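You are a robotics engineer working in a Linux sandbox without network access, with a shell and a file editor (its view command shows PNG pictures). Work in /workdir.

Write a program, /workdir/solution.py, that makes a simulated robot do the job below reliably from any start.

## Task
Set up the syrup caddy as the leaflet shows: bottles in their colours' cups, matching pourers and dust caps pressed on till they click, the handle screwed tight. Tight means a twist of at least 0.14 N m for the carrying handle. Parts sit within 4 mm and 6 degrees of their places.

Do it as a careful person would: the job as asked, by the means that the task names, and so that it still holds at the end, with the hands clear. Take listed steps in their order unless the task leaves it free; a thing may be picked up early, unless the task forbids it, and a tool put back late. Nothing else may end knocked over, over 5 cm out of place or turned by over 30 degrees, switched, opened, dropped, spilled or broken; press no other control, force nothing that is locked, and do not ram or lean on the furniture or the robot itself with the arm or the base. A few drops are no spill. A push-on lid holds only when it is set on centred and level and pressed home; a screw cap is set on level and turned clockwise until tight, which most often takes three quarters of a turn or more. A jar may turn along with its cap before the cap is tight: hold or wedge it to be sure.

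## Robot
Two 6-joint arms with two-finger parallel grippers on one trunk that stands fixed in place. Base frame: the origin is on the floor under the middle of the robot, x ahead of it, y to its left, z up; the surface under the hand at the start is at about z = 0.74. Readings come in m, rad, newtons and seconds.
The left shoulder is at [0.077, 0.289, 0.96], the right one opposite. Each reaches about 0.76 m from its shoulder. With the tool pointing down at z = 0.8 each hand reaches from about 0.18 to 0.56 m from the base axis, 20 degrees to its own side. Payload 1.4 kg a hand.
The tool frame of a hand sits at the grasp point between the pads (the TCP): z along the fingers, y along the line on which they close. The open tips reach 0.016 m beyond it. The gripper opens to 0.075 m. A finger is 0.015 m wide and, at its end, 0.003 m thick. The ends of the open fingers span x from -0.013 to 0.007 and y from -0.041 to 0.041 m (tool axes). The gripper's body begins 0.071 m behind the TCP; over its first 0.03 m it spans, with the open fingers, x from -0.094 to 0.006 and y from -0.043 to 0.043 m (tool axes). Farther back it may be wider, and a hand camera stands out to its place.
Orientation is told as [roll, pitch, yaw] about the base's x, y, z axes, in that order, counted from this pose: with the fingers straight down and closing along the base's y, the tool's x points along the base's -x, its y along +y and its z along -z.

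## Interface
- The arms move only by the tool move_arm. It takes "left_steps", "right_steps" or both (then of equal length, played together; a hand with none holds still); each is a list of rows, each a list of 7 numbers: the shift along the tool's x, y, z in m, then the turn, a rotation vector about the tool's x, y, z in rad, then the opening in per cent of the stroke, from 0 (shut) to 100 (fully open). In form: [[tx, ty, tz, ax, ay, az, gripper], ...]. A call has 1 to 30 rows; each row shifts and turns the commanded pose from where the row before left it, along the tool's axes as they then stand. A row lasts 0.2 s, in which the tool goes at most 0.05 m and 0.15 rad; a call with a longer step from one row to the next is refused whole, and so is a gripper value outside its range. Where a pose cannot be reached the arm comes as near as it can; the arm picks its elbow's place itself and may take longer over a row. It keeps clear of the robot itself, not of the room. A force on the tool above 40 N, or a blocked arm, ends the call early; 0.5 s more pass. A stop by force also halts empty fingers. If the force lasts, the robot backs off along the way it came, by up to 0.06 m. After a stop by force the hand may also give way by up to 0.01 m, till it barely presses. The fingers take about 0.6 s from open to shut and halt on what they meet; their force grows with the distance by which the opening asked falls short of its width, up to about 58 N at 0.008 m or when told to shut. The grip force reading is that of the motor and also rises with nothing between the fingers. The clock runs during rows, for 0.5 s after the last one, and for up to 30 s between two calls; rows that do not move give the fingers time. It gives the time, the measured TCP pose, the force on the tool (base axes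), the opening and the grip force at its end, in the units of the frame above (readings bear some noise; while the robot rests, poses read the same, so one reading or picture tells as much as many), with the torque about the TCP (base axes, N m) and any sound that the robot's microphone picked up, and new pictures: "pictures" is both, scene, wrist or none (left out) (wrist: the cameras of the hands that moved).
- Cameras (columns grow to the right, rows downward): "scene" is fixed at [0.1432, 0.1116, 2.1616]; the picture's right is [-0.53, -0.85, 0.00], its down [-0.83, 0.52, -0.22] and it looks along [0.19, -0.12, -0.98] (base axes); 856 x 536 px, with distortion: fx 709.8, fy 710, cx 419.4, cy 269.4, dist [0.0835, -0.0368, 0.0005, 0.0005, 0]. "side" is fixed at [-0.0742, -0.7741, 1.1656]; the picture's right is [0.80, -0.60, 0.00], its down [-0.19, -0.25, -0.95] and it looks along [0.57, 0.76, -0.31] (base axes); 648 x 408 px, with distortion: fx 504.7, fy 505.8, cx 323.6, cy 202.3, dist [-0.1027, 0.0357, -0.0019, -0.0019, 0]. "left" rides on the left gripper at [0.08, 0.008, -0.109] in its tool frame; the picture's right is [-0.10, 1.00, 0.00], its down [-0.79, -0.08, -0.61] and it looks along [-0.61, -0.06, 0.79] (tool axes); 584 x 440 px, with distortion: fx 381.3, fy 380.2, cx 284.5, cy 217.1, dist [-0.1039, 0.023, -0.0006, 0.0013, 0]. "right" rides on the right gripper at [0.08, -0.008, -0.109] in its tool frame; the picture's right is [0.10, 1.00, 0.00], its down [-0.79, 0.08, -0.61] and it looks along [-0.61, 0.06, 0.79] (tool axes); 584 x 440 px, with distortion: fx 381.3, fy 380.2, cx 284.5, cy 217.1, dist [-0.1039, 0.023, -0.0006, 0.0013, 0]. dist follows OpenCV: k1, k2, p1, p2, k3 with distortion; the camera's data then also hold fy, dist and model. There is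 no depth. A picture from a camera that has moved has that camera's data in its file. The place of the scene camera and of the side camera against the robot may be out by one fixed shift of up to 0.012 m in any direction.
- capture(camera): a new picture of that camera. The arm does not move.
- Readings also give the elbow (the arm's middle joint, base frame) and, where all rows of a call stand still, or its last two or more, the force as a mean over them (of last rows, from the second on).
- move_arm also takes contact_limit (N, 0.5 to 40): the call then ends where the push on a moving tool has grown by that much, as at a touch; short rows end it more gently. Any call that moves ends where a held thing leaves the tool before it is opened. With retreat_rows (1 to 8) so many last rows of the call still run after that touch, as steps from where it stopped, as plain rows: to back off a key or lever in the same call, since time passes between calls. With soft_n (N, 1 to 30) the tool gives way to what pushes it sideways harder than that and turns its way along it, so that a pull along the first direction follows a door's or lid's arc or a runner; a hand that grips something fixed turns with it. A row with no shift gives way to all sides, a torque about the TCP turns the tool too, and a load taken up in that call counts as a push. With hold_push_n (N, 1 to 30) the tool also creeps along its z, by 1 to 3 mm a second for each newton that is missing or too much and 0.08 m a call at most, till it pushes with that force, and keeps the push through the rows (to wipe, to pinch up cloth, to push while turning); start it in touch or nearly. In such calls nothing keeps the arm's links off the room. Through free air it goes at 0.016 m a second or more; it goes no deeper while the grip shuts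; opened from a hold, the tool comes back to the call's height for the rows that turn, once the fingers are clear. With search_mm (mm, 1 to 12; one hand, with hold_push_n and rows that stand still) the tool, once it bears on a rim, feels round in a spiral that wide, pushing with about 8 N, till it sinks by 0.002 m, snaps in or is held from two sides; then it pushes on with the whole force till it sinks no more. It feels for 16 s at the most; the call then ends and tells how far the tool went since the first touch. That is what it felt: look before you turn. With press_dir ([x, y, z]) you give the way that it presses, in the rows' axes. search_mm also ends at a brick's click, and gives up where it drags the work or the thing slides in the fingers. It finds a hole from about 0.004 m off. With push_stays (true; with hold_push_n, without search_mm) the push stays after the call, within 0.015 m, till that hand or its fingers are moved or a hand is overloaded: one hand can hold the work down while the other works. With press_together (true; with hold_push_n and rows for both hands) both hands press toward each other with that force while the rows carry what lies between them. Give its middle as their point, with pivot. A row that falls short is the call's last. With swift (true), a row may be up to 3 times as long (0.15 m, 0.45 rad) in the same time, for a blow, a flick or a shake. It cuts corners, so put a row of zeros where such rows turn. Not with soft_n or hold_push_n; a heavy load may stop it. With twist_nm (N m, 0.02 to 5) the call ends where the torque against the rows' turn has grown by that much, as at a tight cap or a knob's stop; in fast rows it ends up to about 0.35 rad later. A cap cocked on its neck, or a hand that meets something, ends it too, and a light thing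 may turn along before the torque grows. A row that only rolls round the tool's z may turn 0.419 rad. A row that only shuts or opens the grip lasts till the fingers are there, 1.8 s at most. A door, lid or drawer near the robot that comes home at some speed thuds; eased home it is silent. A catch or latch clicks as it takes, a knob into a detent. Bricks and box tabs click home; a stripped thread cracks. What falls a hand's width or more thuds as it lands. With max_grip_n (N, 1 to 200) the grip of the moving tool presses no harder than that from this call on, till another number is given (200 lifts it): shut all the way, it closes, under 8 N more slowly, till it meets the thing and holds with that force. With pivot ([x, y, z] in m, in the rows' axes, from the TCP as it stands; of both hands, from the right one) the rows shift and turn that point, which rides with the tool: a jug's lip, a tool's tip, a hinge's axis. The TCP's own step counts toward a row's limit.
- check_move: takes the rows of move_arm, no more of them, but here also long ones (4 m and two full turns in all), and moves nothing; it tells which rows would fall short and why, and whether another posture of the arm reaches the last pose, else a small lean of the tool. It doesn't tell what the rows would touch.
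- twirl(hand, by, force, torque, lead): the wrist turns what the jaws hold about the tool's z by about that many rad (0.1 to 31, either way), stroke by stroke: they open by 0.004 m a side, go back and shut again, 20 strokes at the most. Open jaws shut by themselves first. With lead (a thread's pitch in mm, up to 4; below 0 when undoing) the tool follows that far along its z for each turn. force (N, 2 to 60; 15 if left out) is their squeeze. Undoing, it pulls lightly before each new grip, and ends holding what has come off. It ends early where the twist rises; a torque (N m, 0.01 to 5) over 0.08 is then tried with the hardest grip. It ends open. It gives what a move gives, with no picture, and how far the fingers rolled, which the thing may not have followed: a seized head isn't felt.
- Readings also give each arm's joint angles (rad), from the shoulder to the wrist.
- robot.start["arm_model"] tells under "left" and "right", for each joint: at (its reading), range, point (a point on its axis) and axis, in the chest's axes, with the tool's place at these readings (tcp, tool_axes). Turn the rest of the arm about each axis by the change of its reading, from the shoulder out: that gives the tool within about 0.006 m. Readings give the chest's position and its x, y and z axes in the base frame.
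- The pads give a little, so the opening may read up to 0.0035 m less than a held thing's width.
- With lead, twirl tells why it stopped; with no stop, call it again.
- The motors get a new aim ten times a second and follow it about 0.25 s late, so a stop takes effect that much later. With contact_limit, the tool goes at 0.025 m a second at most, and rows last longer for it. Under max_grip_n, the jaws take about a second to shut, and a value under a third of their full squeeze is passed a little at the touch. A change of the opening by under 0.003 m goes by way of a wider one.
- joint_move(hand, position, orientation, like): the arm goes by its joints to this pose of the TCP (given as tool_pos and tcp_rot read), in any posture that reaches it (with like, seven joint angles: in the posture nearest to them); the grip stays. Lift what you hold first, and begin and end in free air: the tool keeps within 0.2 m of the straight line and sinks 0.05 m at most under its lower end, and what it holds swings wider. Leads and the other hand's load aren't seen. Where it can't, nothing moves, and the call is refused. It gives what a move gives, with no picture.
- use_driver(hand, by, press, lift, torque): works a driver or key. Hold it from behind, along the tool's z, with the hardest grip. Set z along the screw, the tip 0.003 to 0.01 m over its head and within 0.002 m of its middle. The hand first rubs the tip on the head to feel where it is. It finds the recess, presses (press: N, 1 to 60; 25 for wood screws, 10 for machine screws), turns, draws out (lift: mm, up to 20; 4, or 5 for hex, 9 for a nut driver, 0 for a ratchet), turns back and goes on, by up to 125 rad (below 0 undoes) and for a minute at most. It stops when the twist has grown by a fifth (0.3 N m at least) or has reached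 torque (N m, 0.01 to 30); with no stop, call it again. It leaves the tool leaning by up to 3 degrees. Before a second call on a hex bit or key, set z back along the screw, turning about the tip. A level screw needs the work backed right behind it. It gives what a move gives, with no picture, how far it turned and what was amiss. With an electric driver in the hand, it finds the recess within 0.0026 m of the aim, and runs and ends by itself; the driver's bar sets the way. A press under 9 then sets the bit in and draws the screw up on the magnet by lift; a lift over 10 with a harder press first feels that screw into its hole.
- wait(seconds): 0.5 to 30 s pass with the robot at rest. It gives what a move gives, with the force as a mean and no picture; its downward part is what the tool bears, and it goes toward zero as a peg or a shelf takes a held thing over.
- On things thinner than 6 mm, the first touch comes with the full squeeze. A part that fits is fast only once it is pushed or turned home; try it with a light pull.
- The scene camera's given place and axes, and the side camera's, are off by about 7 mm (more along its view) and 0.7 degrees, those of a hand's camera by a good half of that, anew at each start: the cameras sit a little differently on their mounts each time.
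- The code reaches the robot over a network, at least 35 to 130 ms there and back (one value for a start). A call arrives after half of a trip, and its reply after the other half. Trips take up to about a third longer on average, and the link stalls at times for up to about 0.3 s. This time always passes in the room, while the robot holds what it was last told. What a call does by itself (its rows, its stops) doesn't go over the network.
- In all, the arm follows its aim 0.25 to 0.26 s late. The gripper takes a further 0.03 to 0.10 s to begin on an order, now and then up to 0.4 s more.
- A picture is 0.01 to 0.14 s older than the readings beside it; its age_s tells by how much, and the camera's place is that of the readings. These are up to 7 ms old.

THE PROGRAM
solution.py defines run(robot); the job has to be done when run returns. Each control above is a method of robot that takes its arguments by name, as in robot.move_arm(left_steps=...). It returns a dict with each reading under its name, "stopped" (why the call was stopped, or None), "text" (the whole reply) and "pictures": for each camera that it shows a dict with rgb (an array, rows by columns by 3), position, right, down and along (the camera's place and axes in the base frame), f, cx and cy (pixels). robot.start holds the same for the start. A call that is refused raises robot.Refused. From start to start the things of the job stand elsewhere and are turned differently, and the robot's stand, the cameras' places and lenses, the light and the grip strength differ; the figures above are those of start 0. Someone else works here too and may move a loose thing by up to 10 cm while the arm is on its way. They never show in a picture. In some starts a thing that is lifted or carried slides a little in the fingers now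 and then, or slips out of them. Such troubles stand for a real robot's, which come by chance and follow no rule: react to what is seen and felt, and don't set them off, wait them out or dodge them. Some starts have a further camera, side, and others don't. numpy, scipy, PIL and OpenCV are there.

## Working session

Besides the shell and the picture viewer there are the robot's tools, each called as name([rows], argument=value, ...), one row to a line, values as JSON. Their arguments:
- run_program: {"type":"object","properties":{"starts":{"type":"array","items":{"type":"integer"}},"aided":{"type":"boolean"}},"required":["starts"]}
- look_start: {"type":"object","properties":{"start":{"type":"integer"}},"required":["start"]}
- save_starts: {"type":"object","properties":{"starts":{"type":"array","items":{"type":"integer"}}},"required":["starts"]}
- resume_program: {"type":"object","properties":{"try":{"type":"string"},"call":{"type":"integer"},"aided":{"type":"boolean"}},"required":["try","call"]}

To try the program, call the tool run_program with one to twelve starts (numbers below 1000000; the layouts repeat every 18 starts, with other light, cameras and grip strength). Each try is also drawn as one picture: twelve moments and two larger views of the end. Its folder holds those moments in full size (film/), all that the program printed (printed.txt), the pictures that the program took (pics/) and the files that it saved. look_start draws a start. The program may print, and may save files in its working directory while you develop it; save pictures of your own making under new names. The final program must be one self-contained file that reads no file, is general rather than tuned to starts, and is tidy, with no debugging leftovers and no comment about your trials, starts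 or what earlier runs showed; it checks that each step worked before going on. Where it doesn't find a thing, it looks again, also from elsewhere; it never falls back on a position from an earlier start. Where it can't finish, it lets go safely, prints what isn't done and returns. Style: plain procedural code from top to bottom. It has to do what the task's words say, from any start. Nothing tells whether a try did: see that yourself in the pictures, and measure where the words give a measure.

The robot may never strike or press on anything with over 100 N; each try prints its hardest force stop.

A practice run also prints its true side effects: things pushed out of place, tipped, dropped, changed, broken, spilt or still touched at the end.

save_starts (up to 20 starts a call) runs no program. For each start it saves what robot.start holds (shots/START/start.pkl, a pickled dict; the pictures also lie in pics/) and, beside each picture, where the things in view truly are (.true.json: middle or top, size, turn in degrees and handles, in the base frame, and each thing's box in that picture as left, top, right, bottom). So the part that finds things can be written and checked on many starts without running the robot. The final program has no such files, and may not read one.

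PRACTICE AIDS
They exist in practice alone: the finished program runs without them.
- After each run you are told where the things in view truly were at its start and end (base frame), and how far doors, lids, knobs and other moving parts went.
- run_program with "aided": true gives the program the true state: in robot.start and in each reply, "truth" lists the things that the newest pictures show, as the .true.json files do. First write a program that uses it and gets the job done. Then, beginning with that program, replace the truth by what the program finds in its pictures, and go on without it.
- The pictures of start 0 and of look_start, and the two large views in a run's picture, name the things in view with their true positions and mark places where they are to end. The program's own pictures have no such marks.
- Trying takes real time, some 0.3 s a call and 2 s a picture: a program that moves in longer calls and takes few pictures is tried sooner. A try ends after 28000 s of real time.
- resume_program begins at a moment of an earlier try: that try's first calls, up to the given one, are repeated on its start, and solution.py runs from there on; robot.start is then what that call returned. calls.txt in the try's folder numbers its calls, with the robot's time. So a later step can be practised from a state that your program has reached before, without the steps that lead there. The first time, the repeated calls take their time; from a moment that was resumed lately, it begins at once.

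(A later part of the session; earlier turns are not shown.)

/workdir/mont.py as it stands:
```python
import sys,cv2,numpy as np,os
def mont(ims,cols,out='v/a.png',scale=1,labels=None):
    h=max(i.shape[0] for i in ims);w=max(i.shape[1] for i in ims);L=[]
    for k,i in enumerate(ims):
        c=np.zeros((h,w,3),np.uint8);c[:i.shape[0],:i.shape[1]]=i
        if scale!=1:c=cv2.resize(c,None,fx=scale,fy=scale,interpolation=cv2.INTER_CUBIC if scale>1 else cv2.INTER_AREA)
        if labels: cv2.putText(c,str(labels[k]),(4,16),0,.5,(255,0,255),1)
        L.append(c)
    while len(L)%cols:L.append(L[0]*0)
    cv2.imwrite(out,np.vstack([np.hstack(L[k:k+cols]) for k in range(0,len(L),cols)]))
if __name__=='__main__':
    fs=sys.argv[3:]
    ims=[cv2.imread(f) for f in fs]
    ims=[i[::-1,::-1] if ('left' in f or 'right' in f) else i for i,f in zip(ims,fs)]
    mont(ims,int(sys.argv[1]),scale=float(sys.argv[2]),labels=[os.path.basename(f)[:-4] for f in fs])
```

```bash
cd /workdir && sed -n 1,300p src/b_vision.py
```

```text
# ---------------------------------------------------------------- pictures

def camera_pose(picture):
    return frame(picture["position"], squared([picture["right"], picture["down"], picture["along"]]))


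def make_view(camera, picture):
    """A picture with its colour cast taken out, and its lens."""
    rgb = picture["rgb"].astype(np.float32)
    some = rgb[::4, ::4].reshape(-1, 3)
    top = some.max(1)
    grey = some[(top > np.median(top)) & (top < 250) & (some.min(1) > 0.65 * top)]
    if len(grey) > 50:
        rgb /= np.median(grey / grey.mean(1, keepdims=True), 0)
    return {"camera": camera + " camera", "rgb": rgb, "maps": {},
            "hsv": cv2.cvtColor(cv2.GaussianBlur(rgb, (0, 0), 0.7), cv2.COLOR_RGB2HSV),
            "focal": np.array([picture["f"], picture.get("fy", picture["f"])]),
            "middle": np.array([picture["cx"], picture["cy"]]),
            "lens": np.array(picture.get("dist", np.zeros(5)), float)}


def paint_map(view, paint):
    """For each pixel, from 0 to 1, how much it looks like this paint."""
    if paint not in view["maps"]:
        low, high, least = PAINTS[paint]
        hue, saturation, value = cv2.split(view["hsv"])
        inside = (high - low) / 2 - abs((hue - (high + low) / 2 + 180) % 360 - 180)
        if paint == "knob":
            inside = np.minimum(inside, 30 * (0.6 - value / np.percentile(value, 80)))
        view["maps"][paint] = (np.clip(0.5 + inside / 6, 0, 1) * np.clip(0.5 + (saturation - least) / 0.2, 0, 1)
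                               * np.clip((value * saturation - 4) / 8, 0, 1)).astype(np.float32)
    return view["maps"][paint]


def project(view, points):
    seen = carry(inverse(pose_of(view["camera"])), points)
    depth = np.maximum(seen[..., 2], 0.01)
    x, y = seen[..., 0] / depth, seen[..., 1] / depth
    k1, k2, p1, p2, k3 = view["lens"]
    r = np.minimum(x * x + y * y, 1.5)
    k = 1 + r * (k1 + r * (k2 + r * k3)) + 2 * np.clip(p1 * y + p2 * x, -0.1, 0.1)
    return np.stack([x * k + p2 * r, y * k + p1 * r], -1) * view["focal"] + view["middle"]


def pixel_rates(view, points):
    """For each point, the 2 x 3 change of its pixel with its place."""
    steps = project(view, points[:, None] + 0.01 * MM * np.eye(3)) - project(view, points)[:, None]
    return steps.transpose(0, 2, 1) / (0.01 * MM)


def sample(image, pixels):
    """The image's values at a table (rows by columns by 2) of pixels; zero outside of it."""
    pixels = np.clip(pixels, -10, 5000).astype(np.float32)
    return cv2.remap(image, pixels[..., 0], pixels[..., 1], cv2.INTER_LINEAR)


def hand_pieces(hand, opening):
    """The hand as convex pieces of eight corners each, in tool axes."""
    def box(xs, ys, zs):
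        return np.array([[x, y, z] for z in zs for y in ys for x in xs]) * MM

    pieces = []
    for side in (-1, 1):
        inner = side * opening / MM / 2
        sections = [box([front, 7], [inner, inner + side * thick], [z]) for z, front, thick in FINGER]
        pieces += [np.vstack(pair) for pair in zip(sections, sections[1:])]
    half = max(43, opening / MM / 2 + 26)
    pieces += [box([-94, 8], [-half, half], [-75, -64]), box([-94, 8], [-43, 43], [-98, -75]),
               box([-76, -12], [-31, 31], [-230, -98])]
    lens = NODE[hand + " camera"]["pose"][:3, 3]
    return pieces + [box([-95, 0], [-6, 6], [-20, 0]) + lens, box([-12, 22], [-14, 14], [-24, 12]) + lens]


def open_sight(view):
    """1 where neither the robot nor the picture's border is in the way."""
    height, width = view["rgb"].shape[:2]
    free = np.zeros((height, width), np.uint8)
    free[2:-2, 2:-2] = 1
    eye = inverse(pose_of(view["camera"]))
    for hand, arm in ARM.items():
        pieces = [carry(pose_of(hand), piece) for piece in hand_pieces(hand, arm["opening"])]
        if view["camera"] == hand + " camera":
            pieces = pieces[:-2]
        for piece in pieces:
            if carry(eye, piece)[:, 2].max() > 0.02:
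                corners = np.clip(project(view, piece), -9000, 9000).round().astype(np.int32)
                cv2.fillConvexPoly(free, cv2.convexHull(corners), 0)
    return cv2.erode(free, np.ones((5, 5), np.uint8)).astype(np.float32)


# ---------------------------------------------------------------- outlines

def profile_edges(profile, eye, spacing):
    """Where a turned profile shows an edge from the eye's place.

    Gives runs of radius, height, angle, the edge's direction (out, up, round), the direction
    away from its paint (out, up) and that paint.
    """
    corners = np.array([point[:2] for point in profile]) * MM
    paints = [None] + [point[2] for point in profile[:-1]] + [None]
    along = np.vstack([[0, 0], unit(np.diff(corners, axis=0)), [0, 0]])
    away, bearing = np.hypot(eye[0], eye[1]), np.arctan2(eye[1], eye[0])
    runs = []
    for k, (radius, height) in enumerate(corners):
        (out0, up0), (out1, up1) = along[k], along[k + 1]
        if radius > 0:
            angles = np.linspace(-np.pi, np.pi, int(max(10, 2 * np.pi * radius / spacing)), endpoint=False)
            before = up0 * (away * np.cos(angles) - radius) - out0 * (eye[2] - height) > 0
            after = up1 * (away * np.cos(angles) - radius) - out1 * (eye[2] - height) > 0
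            bulges = out0 * up1 - up0 * out1 >= 0
            for mine, other, side in ((before, after, 0), (after, before, 1)):
                paint = paints[k + side]
                border = paint != "plain" and paints[k + 1 - side] == "plain"
                shown = angles[mine & np.where(other, border, bulges)] + bearing
                runs.append((radius, height, shown, (0, 0, 1), along[k + side] * (1 - 2 * side), paint))
        if up1 > 0.2:
            grazing = (radius + out1 * (eye[2] - height) / up1) / max(away, MM)
            count = int(np.linalg.norm(corners[k + 1] - corners[k]) / spacing)
            if abs(grazing) < 1 and count:
                line = corners[k] + np.outer((np.arange(count) + 0.5) / count, corners[k + 1] - corners[k])
                for side in (-1, 1):
                    shown = np.full(count, bearing + side * np.arccos(grazing))
                    runs.append((line[:, 0], line[:, 1], shown, (out1, up1, 0), (up1, -out1), paints[k + 1]))
    return [run for run in runs if len(run[2]) and run[5] not in (None, "glass")]


def blocked(profile, eye, points):
    """Which points a turned profile hides from the eye, all in the profile's own frame."""
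    corners = np.array([point[:2] for point in profile]) * MM
    rays = points - eye
    a, b, c = (rays[:, :2] ** 2).sum(1), rays[:, :2] @ eye[:2], eye[:2] @ eye[:2]
    near = np.flatnonzero(c - b * b / np.maximum(a, 1e-12) < corners[:, 0].max() ** 2)
    a, b, rise = a[near, None], b[near, None], rays[near, 2:]
    (radius, height), (out, up) = corners[:-1].T, np.diff(corners, axis=0).T
    wide = up * radius + out * (eye[2] - height)
    qa, qb, qc = up ** 2 * a - (out * rise) ** 2 + 1e-30, up ** 2 * b - wide * out * rise, up ** 2 * c - wide ** 2
    square = qb * qb - qa * qc
    end = 1 - MM / np.linalg.norm(rays[near], axis=1, keepdims=True)
    hidden = np.zeros(len(points), bool)
    for sign in (-1, 1):
        t = np.clip((-qb + sign * np.sqrt(np.maximum(square, 0))) / qa, -1, 2)
        wider, higher = np.sqrt(np.maximum(a * t * t + 2 * b * t + c, 0)) - radius, eye[2] + t * rise - height
        share, aside = np.array([wider * out + higher * up, wider * up - higher * out]) / (out ** 2 + up ** 2)
        hidden[near] |= ((abs(aside) < 1e-3) & (t > 0) & (t < end) & (share >= 0) & (share <= 1)).any(1)
    return hidden


def in_sight(view, points, owners):
    """Which points of some things are in the picture with nothing in front of them."""
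    camera, free, owners = pose_of(view["camera"]), open_sight(view), np.broadcast_to(owners, len(points))
    cell = np.clip(project(view, points).round().astype(int), 0, np.array(free.shape[::-1]) - 1)
    shown = (free[cell[:, 1], cell[:, 0]] > 0) & ((points - camera[:3, 3]) @ camera[:3, 2] > 0.04)
    for name in things():
        back = inverse(pose_of(name))
        for profile in SHAPES[NODE[name]["kind"]]:
            tried = shown & ((owners != name) | (profile[0][2] != "glass"))
            shown[tried] = ~blocked(profile, carry(back, camera[:3, 3]), carry(back, points[tried]))
        if NODE[name]["parent"] in ("rack", "sleeve"):
            shown &= (owners != name) | (points[:, 2] > TABLE + RACK_SIZE[2] - MM)
    return shown


def outlines(view, names=None):
    """The edge points of the things that should show in a view, as a table of columns."""
    camera = pose_of(view["camera"])
    parts = [(np.zeros((0, 3)),) * 3 + (np.zeros(0, str),) * 2]
    for name in names or things():
        pose, node = pose_of(name), NODE[name]
        if node["kind"] == "bottle" and view["camera"] == "scene camera":
            continue  # From that far its bands run together.
        eye = carry(inverse(pose), camera[:3, 3])
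        for profile in SHAPES[node["kind"]]:
            distance = np.linalg.norm(eye - UP * np.clip(eye[2], 0, profile[-1][1] * MM))
            for radius, height, angles, along, away, paint in profile_edges(profile, eye, 4 * distance / view["focal"][0]):
                out = np.c_[np.cos(angles), np.sin(angles)] @ pose[:3, :2].T
                about = np.c_[-np.sin(angles), np.cos(angles)] @ pose[:3, :2].T
                axis = pose[:3, 2]
                parts.append((pose[:3, 3] + (out.T * radius).T + np.outer(height, axis),
                              along[0] * out + along[1] * axis + along[2] * about, away[0] * out + away[1] * axis,
                              np.full(len(out), paint.replace("own", node["colour"])), np.full(len(out), name)))
    point, along, away, paint, owner = (np.concatenate(column) for column in zip(*parts))
    shown = in_sight(view, point, owner)
    rates = pixel_rates(view, point[shown])
    normal = unit(np.einsum("nij,nj->ni", rates, along[shown])) @ [[0, 1], [-1, 0]]
    normal *= np.sign(np.einsum("ni,nij,nj->n", normal, rates, away[shown]))[:, None]
    pull = np.einsum("ni,nij->nj", normal, rates)
    return {"pixel": project(view, point[shown]), "normal": normal, "paint": paint[shown], "owner": owner[shown],
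            "point": point[shown], "rate": np.hstack([pull, np.cross(point[shown], pull)]),
            "coloured": np.isin(paint[shown], list(PAINTS))}


def find_edges(view, edges, reach):
    """How far along its normal each edge point's match lies, and whether it has one."""
    steps = np.arange(-reach - 4, reach + 4.1, 0.5)
    lines = edges["pixel"][:, None] + edges["normal"][:, None] * steps[:, None]
    change = 2 * np.linalg.norm(gaussian_filter1d(sample(view["rgb"], lines), 1.2, axis=1, order=1), axis=2)
    strength = change / 20
    for paint in set(edges["paint"]) & set(PAINTS):
        mine = edges["paint"] == paint
        strength[mine] = -7.5 * gaussian_filter1d(sample(paint_map(view, paint), lines[mine]), 3, axis=1, order=1)
    each = np.arange(len(lines))
    rough = np.argmax(strength * np.exp(-0.5 * (steps / reach) ** 2) * (abs(steps) <= reach), 1)
    best = np.argmax(change * np.exp(-0.5 * ((steps - steps[rough, None]) / 2) ** 4), 1).clip(1, len(steps) - 2)
    low, peak, high = (change[each, best + k] for k in (-1, 0, 1))
    fine = np.clip(0.25 * (low - high) / np.minimum(low - 2 * peak + high, -1e-6), -0.5, 0.5)
    return steps[best] + fine, strength[each, rough] > 0.35


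def find_shift(view, edges, chosen, spread):
    """The shift in the picture that best lays some coloured outlines on their paints."""
    stride = max(2.0, spread / 8)
    steps = np.arange(-np.ceil(3 * spread / stride), np.ceil(3 * spread / stride) + 1) * stride
    shifts = np.stack(np.meshgrid(steps, steps), -1).reshape(-1, 1, 2)
    chosen = np.flatnonzero(chosen)
    chosen, score = chosen[::1 + len(chosen) // 400], 0
    for paint in set(edges["paint"][chosen]):
        mine = chosen[edges["paint"][chosen] == paint]
        soft = cv2.GaussianBlur(paint_map(view, paint), (0, 0), stride)
        for side in (-1, 1):
            probes = edges["pixel"][mine] + side * 1.5 * stride * edges["normal"][mine]
            score = score - side * sample(soft, probes + shifts).sum(1) / len(chosen)
    return shifts[np.argmax(score - 0.01 * (shifts[:, 0] ** 2).sum(1) / spread ** 2), 0]


def evidence(view, edges, misses, weights):
    """What the edges' misses tell about the filter's error terms.

    Each thing's outline may be a little shifted or swollen as a whole without that counting.
    """
    size, camera = len(FILTER["cov"]), motion_of(view["camera"])
    information, pull = np.zeros((size, size)), np.zeros(size)
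    for name in set(edges["owner"][weights > 0]):
        mine = edges["owner"] == name
        table = np.c_[edges["rate"][mine], misses[mine], edges["normal"][mine], np.ones(mine.sum())]
        sums = table.T @ (table * weights[mine, None])
        sums = sums[:7, :7] - sums[:7, 7:] @ np.linalg.solve(sums[7:, 7:] + np.eye(3) / 0.35 ** 2, sums[7:, :7])
        moves = motion_of(name) - camera
        information += moves.T @ sums[:6, :6] @ moves
        pull += moves.T @ sums[:6, 6]
    return information, pull


def pixel_spread(view, edges, cov):
    """How unsure each edge point's place in the picture is."""
    spread, camera = np.zeros(len(edges["owner"])), motion_of(view["camera"])
    for name in set(edges["owner"]):
        mine, moves = edges["owner"] == name, motion_of(name) - camera
        spread[mine] = np.sqrt(abs((edges["rate"][mine] @ (moves @ cov @ moves.T) * edges["rate"][mine]).sum(1)))
    return spread


def match(view):
    """Refines the filter with a view. Gives, for each thing in sight, the share of its outline found."""
    done, cov, support = np.zeros(len(FILTER["cov"])), FILTER["cov"], {}
    for together in (True, False):
        edges = outlines(view)
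        spread = pixel_spread(view, edges, cov)
        bearer = {name: [link for link in lineage(name) if link not in ARM][-1] for name in things()}
        held = np.array([lineage(name)[-1] in ARM for name in edges["owner"]], bool)
        groups = held if together else np.array([bearer[name] for name in edges["owner"]])
        misses, weights = np.zeros(len(spread)), np.zeros(len(spread))
        for group in set(groups[edges["coloured"]]):
            mine = (groups == group) & edges["coloured"]
            doubt = np.percentile(spread[mine], 50 if together else 90)
            if mine.sum() > 10 and (doubt > 3 or done.any()):
                misses[mine] = edges["normal"][mine] @ find_shift(view, edges, mine, np.clip(doubt, 3, 45))
                weights[mine] = 1 / mine.sum() / (9 if together else 2)
        if weights.any():
            done, cov = weigh_in(*evidence(view, edges, misses, weights), done)
    for reach in (9, 6, 4, 2.5, 2.5):
        edges = outlines(view)
        if not len(edges["owner"]):
            break
        misses, found = find_edges(view, edges, reach)
        found &= edges["coloured"] | (reach < 5)
        weights = found / (1 + (3 * misses / reach) ** 2) / (reach / 2.5) ** 2
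        refracted = np.char.endswith(edges["paint"], "syrup")
        weights[refracted | (edges["paint"] == "knob")] *= 0.03
        support = {}
        for name in set(edges["owner"]):
            mine = edges["owner"] == name
            told = mine & edges["coloured"] & ~refracted
            told = told if told.sum() >= 8 else mine
            if told.sum() >= 8:
                support[name] = np.mean((found & (abs(misses) < 0.6 * reach))[told])
            if support.get(name, 0) < 0.3 and reach < 5:
                weights[mine] = 0
        done, cov = weigh_in(*evidence(view, edges, misses, weights), done)
    FILTER["cov"] = cov
    return support


def find_slide(view, name):
    """Moves a held part down its axis to where the edges across that axis fit best."""
    held, slides, scores = NODE[name]["pose"], np.arange(-3, 38, 1.5) * MM, []
    for slide in slides:
        NODE[name]["pose"] = held @ frame(-slide * UP)
        edges = outlines(view, [name])
```

```bash
cd /workdir && sed -n 300,580p src/b_vision.py
```

```text
        edges = outlines(view, [name])
        weights = (unit(edges["rate"][:, :3]) @ pose_of(name)[:3, 2]) ** 2 * np.isin(edges["paint"], COLOURS + ["knob"])
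        misses, found = find_edges(view, edges, 5) if weights.any() else (0, 0)
        scores.append(np.sum(weights * found / (1 + (misses / 2) ** 2)) / (weights.sum() + 2) - 3 * abs(slide))
    note("   slide", round(slides[np.argmax(scores)] * 1e3, 1), "".join(str(int(np.clip(x * 10, 0, 9))) for x in scores))  # dbg
    NODE[name]["pose"] = held @ frame(-slides[np.argmax(scores)] * (max(scores) > 0.2) * UP)


def match_rod(view, empty=None):
    """Refines the filter with the two edges of the handle's rod. Tells whether they were clear.

    A view from the same place without the rod, if given, takes the background out.
    """
    pose, eye = pose_of("handle"), place_of(view["camera"])
    heights = np.arange(15, 170, 3) * MM
    axis, aside = carry(pose, np.outer(heights, UP)), unit(np.cross(pose[:3, 3] - eye, pose[:3, 2]))
    step, radius = 0.2 * MM, SHAPES["handle"][0][3][0] * MM
    shown = in_sight(view, axis + (radius + MM) * aside, "handle") & in_sight(view, axis - (radius + MM) * aside, "handle")
    if shown.sum() < 12:
        return False
    heights, axis = heights[shown], axis[shown]
    strip = sample(view["rgb"] - (0 if empty is None else empty["rgb"] * np.median(view["rgb"] / (empty["rgb"] + 1e-3))),
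                   project(view, axis[:, None] + np.arange(-200, 201)[:, None] * step * aside))
    change = np.linalg.norm(gaussian_filter1d(gaussian_filter1d(strip, 2, axis=1, order=1), 0.7, axis=0), axis=2)
    change = change / (change + 6)
    ends = np.stack(np.meshgrid(np.arange(-130, 131), np.arange(-90, 91)), -1).reshape(-1, 2)
    share = (heights - heights[0]) / np.ptp(heights)
    middles = 200 + ends @ [1 - share, share]

    def along(image, side):
        return image[np.arange(len(axis)), (middles + side * radius / step).round().astype(int)].mean(1)

    score = np.sqrt(along(change, -1) * along(change, 1))
    if empty is not None:
        new = cv2.erode(np.linalg.norm(strip, axis=2), np.ones((1, 9)))
        score *= 2 * along(cv2.blur(new / (new + 30), (50, 1)), 0)
    best = np.argmax(score)
    rival = score[abs((ends - ends[best]).mean(1)) * step > 2.5 * MM].max()
    note("rod", view["camera"], (ends[best] * step * 1e3).round(1), (heights[[0, -1]] * 1e3).round(), round(score[best], 2), round(rival, 2))  # dbg
    if score[best] < 1.15 * rival + 0.02:
        return False
    moves = motion_of("handle") - motion_of(view["camera"])
    tell([np.r_[aside, np.cross(point, aside)] @ moves for point in axis[[0, -1]]], ends[best] * step, 0.25 * MM)
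    return True


def match_fingertips(views, hand):
    """Finds where a hand's camera sits from the fingertips, which stay dark in views of changing backgrounds."""
    pose, view, lightest = pose_of(hand), views[-1], np.max([view["rgb"] for view in views], (0, 3))
    tips = carry(pose, [(FINGERTIP + [0, ARM[hand]["opening"] / 2, 0]) * [1, side, 1] for side in (-1, 1)])
    expected, seen = project(view, tips), []
    for pixel, ahead in zip(expected, unit(pixel_rates(view, tips) @ pose[:3, 2])):
        left, top = (pixel - 35).astype(int)
        patch = cv2.resize(lightest[top:top + 70, left:left + 70], None, fx=4, fy=4, interpolation=cv2.INTER_CUBIC)
        dark, light = np.percentile(patch, [2, 60])
        count, labels, stats, _ = cv2.connectedComponentsWithStats((patch < (dark + light) / 2).astype(np.uint8))
        if count < 2 or dark > 0.65 * light:
            return
        finger = (np.argwhere(labels == 1 + np.argmax(stats[1:, 4]))[:, ::-1] + 0.5) / 4 - 0.5 + [left, top]
        seen.append(finger[finger @ ahead > (finger @ ahead).max() - 3].mean(0))
    span, wanted = seen[1] - seen[0], expected[1] - expected[0]
    if unit(span) @ unit(wanted) < np.cos(1.5 * DEG) or abs(np.linalg.norm(span) / np.linalg.norm(wanted) - 1) > 0.14:
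        return
    done = np.zeros(len(FILTER["cov"]))
    for _ in range(3):
        pull = pixel_rates(view, tips).reshape(4, 3)
        rates = np.hstack([pull, np.cross(tips.repeat(2, 0), pull)]) @ (motion_of(hand) - motion_of(view["camera"]))
        misses = (seen - project(view, tips)).ravel()
        done, cov = weigh_in(rates.T @ rates / 0.6 ** 2, rates.T @ misses / 0.6 ** 2, done)
        tips, pose = carry(pose_of(hand) @ inverse(pose), tips), pose_of(hand)
    FILTER["cov"] = cov
    note("tips True")  # dbg


# ---------------------------------------------------------------- searching the table

GRID_STEP = 3 * MM
GRID = np.stack(np.meshgrid(np.arange(0.2, 0.86, GRID_STEP), np.arange(-0.68, 0.68, GRID_STEP), TABLE,
                            indexing="ij"), -1)[:, :, 0]
# What shows of a part from above: its paint, and a ring's radius and height in mm.
MARKS = {"cup": ("own", 25, 18), "bottle": ("own syrup", 15, 75), "pourer": ("own", 11, 28), "cap": ("own", 5, 16)}


def plan_view(view, paints, height):
    """Where on the grid over the table any of some paints shows at a height."""
    pixels = project(view, GRID + height * UP)
    return cv2.blur(np.max([sample(paint_map(view, paint), pixels) for paint in paints], 0), (2, 2), anchor=(0, 0))


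def find_pattern(layers, yaws, allowed=1):
    """The pose on the table at which layers of (plan view, weight, points) score best, and that score."""
    best = (-np.inf, None)
    for yaw in yaws:
        score = np.zeros(GRID.shape[:2], np.float32)
        for plan, weight, points in layers:
            padded = np.pad(plan * np.float32(weight / len(points)), 70)
            for row, column, _ in (np.array(points) @ turn(yaw * UP).T / GRID_STEP + 70).astype(int):
                score += padded[row:row + score.shape[0], column:column + score.shape[1]]
        score = score * allowed
        cell = np.unravel_index(np.argmax(score), score.shape)
        if score[cell] > best[0]:
            best = (score[cell], frame(GRID[cell], turn(yaw * UP)))
    return best[1], best[0]


def circle(radius, count, middle=(0, 0, 0)):
    return [middle + radius * heading(2 * np.pi * k / count) for k in range(count)]


def tell_colours(view, patches):
    """Gives each of five patches of points its own colour, and how plain the least plain one was."""
    scores = np.array([sample(paint_map(view, colour), project(view, np.array(patches))).mean(1) for colour in COLOURS]).T
    places, colours = linear_sum_assignment(-scores)
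    return [COLOURS[k] for k in colours], scores[places, colours].min()


def find_caddy(view):
    cups = circle(CUP_CIRCLE, 5)
    rings = [circle(25 * MM, 10, cup) for cup in cups]
    coloured = plan_view(view, COLOURS, 40 * MM)
    pose, score = find_pattern([(coloured, 1, np.vstack(rings)), (coloured, -0.5, circle(15 * MM, 5)),
                                (plan_view(view, ["wood"], 22 * MM), 0.5, circle(-85 * MM, 5))],
                               np.arange(0, 72, 3) * DEG)
    colours, plain = tell_colours(view, [carry(raised(pose, 40 * MM), ring) for ring in rings])
    note("caddy", round(score, 2), colours, round(plain, 2))  # dbg
    if score < 0.8 or plain < 0.3:
        return False
    add_node("caddy", None, pose, spread_of(15, 0, 0, 4), "caddy")
    for cup, colour in zip(cups, colours):
        add_node(colour + " cup", "caddy", frame(cup + 22 * MM * UP), spread_of(), "cup", colour)
    return True


def rack_slot(kind, column):
    return np.array([(column - 2.5) * RACK_PITCH, RACK_ROWS.get(kind, RACK_ROWS["pourer"]), RACK_HEIGHTS[kind]])


def rack_layers(view):
    """The rack as a pattern: wood inside of its rim and none outside."""
    def rim(margin):
        long, wide, _ = RACK_SIZE / 2 + margin
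        return ([[x, side * wide, 0] for x in np.linspace(-0.14, 0.14, 6) for side in (-1, 1)]
                + [[side * long, y, 0] for y in (-0.03, 0, 0.03) for side in (-1, 1)])

    wood = plan_view(view, ["wood"], RACK_SIZE[2])
    return [(wood, 1, rim(-8 * MM)), (wood, -1, rim(12 * MM))]


def find_rack(view):
    slots = [rack_slot(kind, column) for kind in RACK_ROWS for column in range(5)]
    pose, score = find_pattern([(plan_view(view, COLOURS, 40 * MM), 1, slots)] + rack_layers(view), np.arange(0, 360, 2) * DEG)
    rows = {kind: tell_colours(view, [carry(raised(pose, height - RACK_HEIGHTS[kind]), circle(radius, 12, rack_slot(kind, column)))
                                      for column in range(5)])
            for kind, radius, height in (("pourer", 11 * MM, 38 * MM), ("cap", 5 * MM, 46 * MM))}
    note("rack", round(score, 2), rows)  # dbg
    if score < 0.9 or min(plain for _, plain in rows.values()) < 0.04:
        return False
    add_node("rack", None, pose, spread_of(15, 0, 0, 3), "rack")
    for kind, (colours, _) in rows.items():
        for column, colour in enumerate(colours):
            add_node(f"{colour} {kind}", "rack", frame(rack_slot(kind, column)), spread_of(0.7, 0, 0.2), kind, colour)
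    add_node("sleeve", "rack", frame(rack_slot("sleeve", 5.09)), spread_of(1), "sleeve")
    add_node("handle", "sleeve", np.eye(4), spread_of(0.5, 0.5, 1), "handle")
    return True


def find_bottle(view, colour):
    allowed = np.linalg.norm(GRID - place_of("caddy"), axis=2) > CADDY_RADIUS + 10 * MM
    top, foot = plan_view(view, [colour + " syrup"], 80 * MM), plan_view(view, [colour + " syrup"], 18 * MM)
    pose, score = find_pattern([(top, 1, circle(13 * MM, 8) + circle(5 * MM, 4)), (foot, 0.25, circle(10 * MM, 6)),
                                (top, -1, circle(36 * MM, 12))], [0], allowed)
    note("bottle", colour, round(score, 2), pose[:2, 3].round(3))  # dbg
    if score > 0.6:
        add_node(colour + " bottle", None, pose, spread_of(12), "bottle", colour)
    return score > 0.6


def find_again(view, bearer):
    """Looks for the caddy or the rack near its last place, by the parts that are on it now."""
    last, layers = pose_of(bearer), []
    marked = [name for name in riders(bearer) if NODE[name]["kind"] in MARKS]
    for name in marked:
        paint, radius, height = MARKS[NODE[name]["kind"]]
        middle = carry(inverse(last) @ pose_of(name), height * MM * UP)
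        layers.append((plan_view(view, [paint.replace("own", NODE[name]["colour"])], middle[2]),
                       1 / max(5, len(marked)), circle(radius * MM, 8, middle)))
    last_yaw = np.arctan2(last[1, 0], last[0, 0])
    pose, score = find_pattern(layers + (rack_layers(view) if bearer == "rack" else []),
                               last_yaw + np.arange(-60, 61, 2) * DEG, np.linalg.norm(GRID - last[:3, 3], axis=2) < 0.25)
    note("again", bearer, round(score, 2), (gap(last, pose) * 1e3).round())  # dbg
    if score > 0.5:
        add_node(bearer, None, pose, spread_of(8, 0, 0, 3))
    return score > 0.5


def find(view, name):
    if name.endswith("bottle"):
        return "caddy" in NODE and find_bottle(view, name.split()[0])
    if name in NODE:
        return find_again(view, name)
    return find_caddy(view) if name == "caddy" else find_rack(view)


# ---------------------------------------------------------------- searching for a part that fell

# The middle of each part's colour along its axis, and how high that axis is when the part lies, in mm.
LYING = {"bottle": (48, 22.3), "pourer": (25, 12.6), "cap": (12, 7.9)}


def floor_under(place):
    """What a part would fall onto at a place (None is the table), and the height of its top."""
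    if all(abs(carry(inverse(pose_of("rack")), place))[:2] < RACK_SIZE[:2] / 2):
        return "rack", TABLE + RACK_SIZE[2]
    if np.linalg.norm((place - place_of("caddy"))[:2]) < CADDY_RADIUS:
        return "caddy", TABLE + 22 * MM
    return None, TABLE


def patches(view, name, near):
    """Where a part's colour shows with no other part to account for it, the nearest to a place first."""
    colour, grid = NODE[name]["colour"], GRID + 20 * MM * UP
    shown = paint_map(view, MARKS[NODE[name]["kind"]][0].replace("own", colour)) * open_sight(view)
    for other in things():
        if other != name and NODE[other]["colour"] == colour:
            corners = project(view, carry(pose_of(other), skin(other) * [1.3, 1.3, 1.1]))
            cv2.fillConvexPoly(shown, cv2.convexHull(corners.round().astype(np.int32)), 0)
    width = round(2 * LYING[NODE[name]["kind"]][1] * MM / GRID_STEP) | 1
    plan = (sample(shown, project(view, grid)) > 0.6).astype(np.uint8)
    plan = cv2.morphologyEx(cv2.medianBlur(plan, 3), cv2.MORPH_CLOSE, np.ones((width, width)))
    _, _, stats, middles = cv2.connectedComponentsWithStats(plan)
    places = [grid[0, 0] + GRID_STEP * np.array([row, column, 0])
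              for (column, row), area in zip(middles[1:], stats[1:, 4]) if 0.15 < area / width ** 2 < 8]
    return sorted(places, key=lambda place: np.linalg.norm(place - near))


def resting_poses(view, name, patch):
    """Ways in which a part could stand or lie so that its colour shows at a patch, each as parent and pose."""
    middle, radius = np.array(LYING[NODE[name]["kind"]]) * MM
    eye = place_of(view["camera"])
    lying = [(turn(yaw * DEG * UP) @ turn([0, np.pi / 2, 0]), radius) for yaw in range(0, 360, 15)]
    for parent in (None, "rack", "caddy"):
        floor = floor_under(place_of(parent))[1]
        for axes, height in [(np.eye(3), middle)] + lying:
            place = eye + (patch - eye) * (floor + height - eye[2]) / (patch[2] - eye[2])
            if floor_under(place)[0] == parent:
                yield parent, inverse(pose_of(parent)) @ frame(place, axes) @ frame(-middle * UP)


def lay_on(view, name, parent, pose):
    """Fits one part alone to a view, from a first guess. Gives the share of its outline found, its parent and pose."""
    NODE[name].update(parent=parent, pose=pose)
    middle = frame(carry(pose_of(name), LYING[NODE[name]["kind"]][0] * MM * UP))
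    ways = adjoint(middle) * spread_of(8, 1, 6, 12)
    for reach in (20, 14, 9, 6, 4, 2.5, 2.5):
        edges = outlines(view, [name])
        if len(edges["owner"]) < 10:
            return 0, parent, pose
        misses, found = find_edges(view, edges, reach)
        rates, weights = edges["rate"] @ ways, found / (reach ** 2 + 9 * misses ** 2)
        step = np.linalg.solve(rates.T * weights @ rates + np.eye(6), rates.T * weights @ misses)
        step = adjoint(inverse(pose_of(name))) @ ways @ step
        NODE[name]["pose"] = NODE[name]["pose"] @ frame(step[:3], turn(step[3:]))
    return np.sum(found / (1 + misses ** 2)) / (len(found) + 10), parent, NODE[name]["pose"]


def find_resting(view, name, near):
    """Gives a fallen part the pose that fits a view best: back where it came from, on its seat or near a place."""
    guesses = [NODE[name]["home"], (base_of(name), frame((SEATS[NODE[name]["kind"]][1] + 2) * MM * UP))]
    for patch in patches(view, name, near)[:1]:
        guesses += resting_poses(view, name, patch)
    fits = [lay_on(view, name, *guess) for guess in guesses]
    note("resting", name, " ".join("%.0f" % (fit[0] * 100) for fit in fits))  # dbg
    add_node(name, *max(fits, key=lambda fit: fit[0])[1:], spread_of(2, 2, 5))
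```

```bash
cd /workdir && grep -ah "out of reach" runs/*/notes.txt | cut -c1-330 | sort | uniq | tail -20; grep -a -B8 -A3 "out of reach" runs/018_start42/notes.txt | cut -c1-260; cat tools.py | head -60
```

```text
1154    !! None ["right hand out of reach, approached as far as the arm can: row 1 (row 1: the arm can't take that pose from this posture; short by 0.0 m and 0.052 rad)"]
1154 TROUBLE the right arm stopped: out of reach
54    !! None ["left hand out of reach, approached as far as the arm can: row 1 (row 1: the arm can't take that pose from this posture; short by 0.005 m and 0.017 rad)"]
54 TROUBLE the left arm stopped: out of reach
639    !! None ['right hand out of reach, approached as far as the arm can: row 3 (row 3: the arm would meet the other arm; short by 0.001 m and 0.07 rad)']
1139 turn 1448 [-0.5 -0.2  3. ] tilt 0.3 [ 1.5 -1.6  1. ] [0.21 0.21 0.22] lag -15 0.0329
1140 turn 1456 [ 0.6 -0.2  2.5] tilt 0.7 [2.4 1.2 4.5] [0.06 0.31 0.52] lag -43 0.0328
1145    look right 0.3s bBot5 pBot5 Cad9 bCap9 gCap8 pCap9 rCap9 yCap9 pCup5 Han6 bPou8 pPou5 rPou8 yPou9
1145    TRUTH 
1145 STROKE 15 30 1.6 0.3
1150 settled 5 [ 0.1 -0.6 -0.2 -2.4 -0.3 -4.6]
1151 gripped handle 0.0331 [-0.4  0.6  0.6  4.6  4.7  3.2]
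1152 turn 1464 [0.3 0.5 1.9] tilt 0.8 [ 4.3 -0.5  4.4] [-0.13  0.49  0.64] lag -43 0.033
1154    !! None ["right hand out of reach, approached as far as the arm can: row 1 (row 1: the arm can't take that pose from this posture; short by 0.0 m and 0.052 rad)"]
1154 TROUBLE the right arm stopped: out of reach
1156 way right 0.05 [[0.25, -0.42, 1.03]]
1159 again caddy 0.66 [-1.  0.  0.  0.  0. -0.]
1159 again rack 0.99 [-4.  6. -0.  0.  0. -0.]
import pickle,time,sys,glob,copy,os
exec(''.join(open(f).read() for f in sorted(glob.glob('/workdir/src/[a-y]_*.py'))))
from kin import truth
from vis import loadlog
from mont import mont
np.set_printoptions(suppress=True,linewidth=220)
def tname(n): return {'caddy':'syrup caddy base'}.get(n,n.replace('bottle','syrup bottle').replace('cap','dust cap'))
def overlay(v,k=2,flip=True,mask=True):
    im=cv2.resize(np.clip(v['rgb'][...,::-1],0,255).astype(np.uint8),None,fx=k,fy=k,interpolation=cv2.INTER_CUBIC)
    e=outlines(v)
    if len(e['owner']):
      m,f=find_edges(v,e,2.5)
      for u,ok in zip(e['pixel'],f&(abs(m)<1.5)): cv2.circle(im,(int((u[0]+.5)*k*16-8),int((u[1]+.5)*k*16-8)),14,(255,255,0) if ok else (255,0,255),-1,cv2.LINE_AA,4)
    if mask:
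      c,_=cv2.findContours(cv2.resize(open_sight(v),None,fx=k,fy=k,interpolation=0).astype(np.uint8),cv2.RETR_LIST,cv2.CHAIN_APPROX_NONE);cv2.drawContours(im,c,-1,(0,140,255),1)
    return im[::-1,::-1].copy() if flip and v['camera']!='scene camera' else im
def side_view(v,name,r,h0,h1,k=6,prof=True):
    T=pose_of(name);d=T[:3,3]-place_of(v['camera']);s=unit(np.cross(d,T[:3,2]))
    x,h=np.meshgrid(np.arange(-r,r,1/k),np.arange(h1,h0,-1/k));im=np.clip(cv2.remap(v['rgb'],*project(v,T[:3,3]+x[...,None]*MM*s+h[...,None]*MM*T[:3,2]).astype(np.float32).transpose(2,0,1),cv2.INTER_CUBIC)[...,::-1],0,255).astype(np.uint8).copy()
    for hh in range(int(np.ceil(h0/10)*10),h1,10): cv2.line(im,(0,int((h1-hh)*k)),(12,int((h1-hh)*k)),(0,0,255));cv2.putText(im,str(hh),(13,int((h1-hh)*k)+4),0,.4,(0,0,255))
    if prof:
      for p in SHAPES[NODE[name]['kind']]:
        cv2.polylines(im,[np.array([[(r+a)*k,(h1-b)*k] for a,b,_ in p]).astype(np.int32)],False,(255,0,255))
    return im
def init_truth(i):
    T=truth(i);b=T['syrup caddy base']
    add_node('caddy',None,frame(b['centre'][:2]+[TABLE],turn(UP*(b['yaw']-90)*DEG)),spread_of(.3,0,0,.3),'caddy')
    for cup,c in zip(circle(CUP_CIRCLE,5),COLOURS): add_node(c+' cup','caddy',frame(cup+22*MM*UP),spread_of(),'cup',c)
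    for c in COLOURS:
        if c+' syrup bottle' in T: add_node(c+' bottle',None,frame(T[c+' syrup bottle']['centre'][:2]+[TABLE]),spread_of(.3),'bottle',c)
    o={'pourer':'yellow blue red purple green'.split(),'cap':'blue green purple yellow red'.split()}
    P=np.array([T[f'{c} pourer']['centre'] for c in o['pourer']]);d=P[4]-P[0];R=turn(UP*np.arctan2(d[1],d[0]));p=P.mean(0)-R@rack_slot('pourer',2);p[2]=TABLE
    add_node('rack',None,frame(p,R),spread_of(.2,0,0,.15),'rack')
    for k in o:
        for j,c in enumerate(o[k]): add_node(f'{c} {k}','rack',frame(rack_slot(k,j)),spread_of(.1),k,c)
    add_node("sleeve", "rack", frame(rack_slot("sleeve", 5.08)), spread_of(1), "sleeve");add_node("handle", "sleeve", np.eye(4), spread_of(0.5, 0.5, 1), "handle")
def shape_index():
    ix={};n=0
    for k,ps in SHAPES.items():
        for j,p in enumerate(ps): ix[k,j]=n;n+=2*len(p)
    return ix,n+1
def shape_rows(v,sup,reach=3,campri=(1e-3,4e-3)):
    ix,N=shape_index();e=outlines(v)
    if not len(e['owner']): return np.zeros((N,N)),np.zeros(N)
    m,f=find_edges(v,e,reach);names=[n for n in set(e['owner']) if sup.get(n,0)>.3 or n in('handle','sleeve')]
    A=np.zeros((len(m),N+6+2*len(names)));w=f/(1+(m/.7)**2)*np.isin(e['owner'],names)
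    A[:,N:N+6]=e['rate']@adjoint(pose_of(v['camera']))*np.repeat(campri,3)
    for q,n in enumerate(names):
        I=np.flatnonzero(e['owner']==n);T=pose_of(n);X=carry(inverse(T),e['point'][I]);g=e['rate'][I,:3]@T[:3,:3];k=NODE[n]['kind']
        rh=np.c_[np.hypot(X[:,0],X[:,1]),X[:,2]]/MM;gr=np.c_[(g[:,:2]*unit(X[:,:2])).sum(1),g[:,2]]*MM;got=np.zeros(len(I),bool)
        if k=='cup': A[I,N-1]=g[:,:2]@unit(NODE[n]['pose'][:2,3])*MM
        elif k!='caddy': A[I,N+6+2*q:N+8+2*q]=g[:,:2]*.2*MM
        for j,p in enumerate(SHAPES[k]):
            C=np.array([a[:2] for a in p],float)
            for s in range(len(C)-1):
                d=C[s+1]-C[s];t=np.clip((rh-C[s])@d/(d@d),0,1);on=(np.linalg.norm(C[s]+t[:,None]*d-rh,axis=1)<1e-3)&~got;got|=on;o=ix[k,j]+2*s
                A[I[on],o:o+2]=gr[on]*(1-t[on,None]);A[I[on],o+2:o+4]=gr[on]*t[on,None]
    H=A.T@(A*w[:,None]);b=A.T@(w*m);K=np.linalg.inv(H[N:,N:]+np.eye(len(H)-N))
    return H[:N,:N]-H[:N,N:]@K@H[N:,:N],b[:N]-H[:N,N:]@K@b[N:]
def shape_update(H,b,sig=.3,skip=()):
```

```bash
cd /workdir && cat calls.py; python3 calls.py 018_start42 1130 1158; grep -a " turn " runs/018_start42/notes.txt | tail -22
```

```text
exec(open('/workdir/tools.py').read())
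L=load(sys.argv[1]);h=sys.argv[4] if len(sys.argv)>4 else 'right'
for n in range(int(sys.argv[2]),int(sys.argv[3])+1):
    e=L[n];o=e['out']
    if e['name']=='move_arm':
        rd=frame(o[h+'_tool_pos'],Rotation.from_euler('xyz',o[h+'_tcp_rot']).as_matrix()@TOOL_DOWN)
        print(n,next(iter(e['kw']))[0],len(next(iter(e['kw'].values()))),o[h+'_tool_pos'],o[h+'_tcp_rot'],'lag',(gap(rd,e['aim'][h])*1e3).round(),o[h+'_ft_force'],o[h+'_torque'],o[h+'_opening'],[l for l in o['text'].split('\n') if 'heard' in l])
1130 r 3 [0.4109, -0.0149, 0.9616] [-0.057, -0.485, -0.093] lag [ -2.  -3.  -2. -30.  -5.  -2.] [1.2, 1.7, 3.2] [0.1, 0.29, 0.09] 0.0327 []
1131 r 2 [0.4105, -0.0198, 0.9604] [-0.087, -0.487, -0.084] lag [-2.  1. -0. -3. -5.  3.] [1.3, 0.4, 0.3] [0.0, 0.01, 0.04] 0.0536 []
1132 r 17 [0.4169, -0.0174, 0.9651] [0.028, -0.496, 1.519] lag [-3.  3. -2.  2.  7. 12.] [-2.8, -0.4, -0.2] [-0.06, 0.0, -0.01] 0.0536 []
1135 r 2 [0.4142, -0.0161, 0.9639] [0.037, -0.494, 1.527] lag [-4.  4. -2.  6.  5.  9.] [0.1, 0.6, 0.9] [0.03, 0.0, 0.03] 0.0536 []
1136 r 2 [0.4132, -0.015, 0.9634] [0.037, -0.494, 1.529] lag [-3.  4. -2.  9.  5.  7.] [-0.6, -0.6, -0.1] [0.0, 0.0, 0.02] 0.0536 []
1137 r 2 [0.4127, -0.0148, 0.9623] [0.04, -0.494, 1.529] lag [-3.  4. -1.  9.  2.  6.] [-2.5, -1.8, 0.2] [0.14, -0.05, -0.06] 0.0329 []
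1138 r 3 [0.4121, -0.0151, 0.9618] [0.035, -0.488, 1.406] lag [-3.  3. -2.  2.  5. -9.] [2.0, -0.8, 3.1] [0.07, 0.17, 0.16] 0.0329 []
1139 r 3 [0.412, -0.0154, 0.9614] [0.026, -0.486, 1.276] lag [ -1.   3.  -2.  -3.   1. -15.] [1.5, -1.6, 1.0] [0.21, 0.21, 0.22] 0.0329 []
1140 r 3 [0.4124, -0.0146, 0.9606] [0.01, -0.48, 1.17] lag [ -1.   0.  -2.  -5.   4. -43.] [2.4, 1.2, 4.5] [0.06, 0.31, 0.52] 0.0328 []
1141 r 3 [0.4134, -0.0151, 0.9616] [0.012, -0.484, 1.166] lag [  1.   4.   3.  12. -14. -37.] [0.1, -0.5, -6.9] [0.15, 0.12, 0.41] 0.0328 []
1142 r 2 [0.4125, -0.0147, 0.9611] [0.016, -0.482, 1.166] lag [  2.   4.   3.  12. -18. -39.] [-0.2, 0.2, -1.1] [-0.02, -0.01, -0.01] 0.054 []
1143 r 21 [0.4172, -0.0175, 0.9651] [0.024, -0.494, 1.522] lag [-4.  3. -2.  4. 10. 11.] [-2.3, -0.8, -0.2] [-0.03, 0.0, -0.03] 0.054 []
1146 r 2 [0.4155, -0.0156, 0.9628] [0.035, -0.494, 1.524] lag [-4.  3. -2.  7.  9. 13.] [-0.9, 0.2, 0.4] [-0.02, -0.05, -0.05] 0.054 []
1147 r 2 [0.4124, -0.0162, 0.9596] [0.043, -0.492, 1.524] lag [-2.  4.  0. 12.  3. 12.] [1.6, 1.6, 0.1] [-0.09, 0.03, -0.01] 0.054 []
1148 r 2 [0.4155, -0.0147, 0.9631] [0.035, -0.503, 1.529] lag [-4.  3. -2.  7.  6. 10.] [-2.1, -0.3, -0.7] [-0.01, -0.01, -0.01] 0.054 []
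1149 r 2 [0.4132, -0.0155, 0.9601] [0.044, -0.498, 1.527] lag [-3.  3.  0.  8. -1.  7.] [0.9, 0.9, 0.8] [-0.04, 0.01, -0.02] 0.054 []
1150 r 2 [0.4142, -0.0146, 0.962] [0.037, -0.501, 1.531] lag [-3.  3. -0.  5.  0.  3.] [-1.1, -1.3, -1.1] [-0.02, 0.03, 0.03] 0.054 []
1151 r 2 [0.4139, -0.0146, 0.9624] [0.042, -0.503, 1.527] lag [-3.  3. -1.  3. -4.  5.] [-2.4, -1.4, 0.0] [0.17, -0.15, -0.02] 0.0331 []
1152 r 3 [0.4128, -0.0136, 0.9622] [0.024, -0.506, 1.443] lag [ -2.   0.  -2. -11.  13. -43.] [4.3, -0.5, 4.4] [-0.13, 0.49, 0.64] 0.033 []
1153 r 3 [0.4129, -0.013, 0.963] [0.024, -0.506, 1.443] lag [ -1.   4.   3.  12.  -0. -39.] [1.3, -0.9, -4.1] [0.08, 0.44, 0.59] 0.033 []
1154 r 2 [0.4127, -0.0134, 0.9618] [0.026, -0.505, 1.445] lag [ -0.   4.   4.  13.  -2. -42.] [-0.5, -0.2, -0.3] [0.01, -0.02, 0.0] 0.0537 []
1157 r 13 [0.2417, -0.4158, 1.0342] [0.024, -0.313, -0.012] lag [-4. -3. -6.  3.  2.  4.] [1.1, 0.4, 0.5] [-0.02, 0.02, -0.05] 0.0537 []
1106 turn 1312 [-0.7 -0.7  1. ] tilt 0.6 [-2.4 -1.5  0.5] [ 0.09 -0.12  0.08] lag -3 0.0329
1107 turn 1320 [-0.9 -0.1  1.2] tilt 0.3 [-0.8 -0.4  0.5] [-0.08  0.19  0.04] lag -5 0.0329
1108 turn 1328 [-0.9  0.1  1. ] tilt 0.5 [-0.9 -0.9  2.5] [0.02 0.14 0.02] lag -5 0.0329
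1109 turn 1336 [-1.  -0.6  1. ] tilt 0.5 [-2.3 -1.6  1.9] [ 0.09 -0.13  0.05] lag 4 0.0329
1118 turn 1344 [0.5 0.1 1.9] tilt 0.2 [-0.6 -0.6  2.6] [ 0.18 -0.25  0.05] lag -8 0.0327
1119 turn 1352 [0.2 0.2 1.9] tilt 0.1 [ 1.7 -0.2  2.2] [ 0.04 -0.05  0.  ] lag 0 0.0327
1120 turn 1360 [ 0.1 -0.5  1.5] tilt 0.2 [1.7 0.7 4.4] [-0.13  0.16  0.07] lag -2 0.0327
1121 turn 1368 [ 0.1 -1.3  1.8] tilt 0.1 [0.8 0.3 2.5] [-0.15  0.09  0.03] lag 0 0.0327
1122 turn 1376 [ 0.3 -0.3  1.9] tilt 0.4 [1.5 0.3 0.5] [0.21 0.05 0.03] lag 1 0.0327
1123 turn 1384 [ 0.3 -0.6  1.5] tilt 0.3 [-3.5 -2.9  0. ] [ 0.24 -0.11  0.  ] lag 1 0.0327
1124 turn 1392 [-0.1 -0.9  1.2] tilt 0.2 [-3.3 -2.8  0.4] [ 0.28 -0.14  0.  ] lag 1 0.0327
1125 turn 1400 [-0.5 -0.6  1. ] tilt 0.4 [-2.  -1.2  1.9] [0.04 0.14 0.04] lag -3 0.0327
1126 turn 1408 [-0.6 -0.4  0.9] tilt 0.3 [-2.  -1.5  3.4] [0.1  0.23 0.03] lag 1 0.0327
1127 turn 1416 [-0.9 -0.7  1. ] tilt 0.5 [-0.7 -0.2  4.8] [0.12 0.14 0.06] lag -6 0.0327
1128 turn 1424 [-0.6 -1.1  1.3] tilt 0.4 [-1.8 -1.8  2. ] [ 0.34 -0.19  0.12] lag 0 0.0327
1129 turn 1432 [-1.1 -1.3  1.1] tilt 0.4 [-1.   0.2  3.6] [0.12 0.2  0.17] lag -8 0.0327
1138 turn 1440 [-0.4  0.1  2.9] tilt 0.0 [ 2.  -0.8  3.1] [0.07 0.17 0.16] lag -9 0.0329
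1139 turn 1448 [-0.5 -0.2  3. ] tilt 0.3 [ 1.5 -1.6  1. ] [0.21 0.21 0.22] lag -15 0.0329
1140 turn 1456 [ 0.6 -0.2  2.5] tilt 0.7 [2.4 1.2 4.5] [0.06 0.31 0.52] lag -43 0.0328
1152 turn 1464 [0.3 0.5 1.9] tilt 0.8 [ 4.3 -0.5  4.4] [-0.13  0.49  0.64] lag -43 0.033
1167 turn 1472 [0.5 0.9 1.4] tilt 0.8 [ 1.2 -0.5  0.5] [-0.07  0.27  0.63] lag -54 0.0327
1176 turn 1480 [0.8 0.7 1.3] tilt 0.7 [-0.3 -0.4  0.7] [0.03 0.16 0.58] lag -59 0.0327
```

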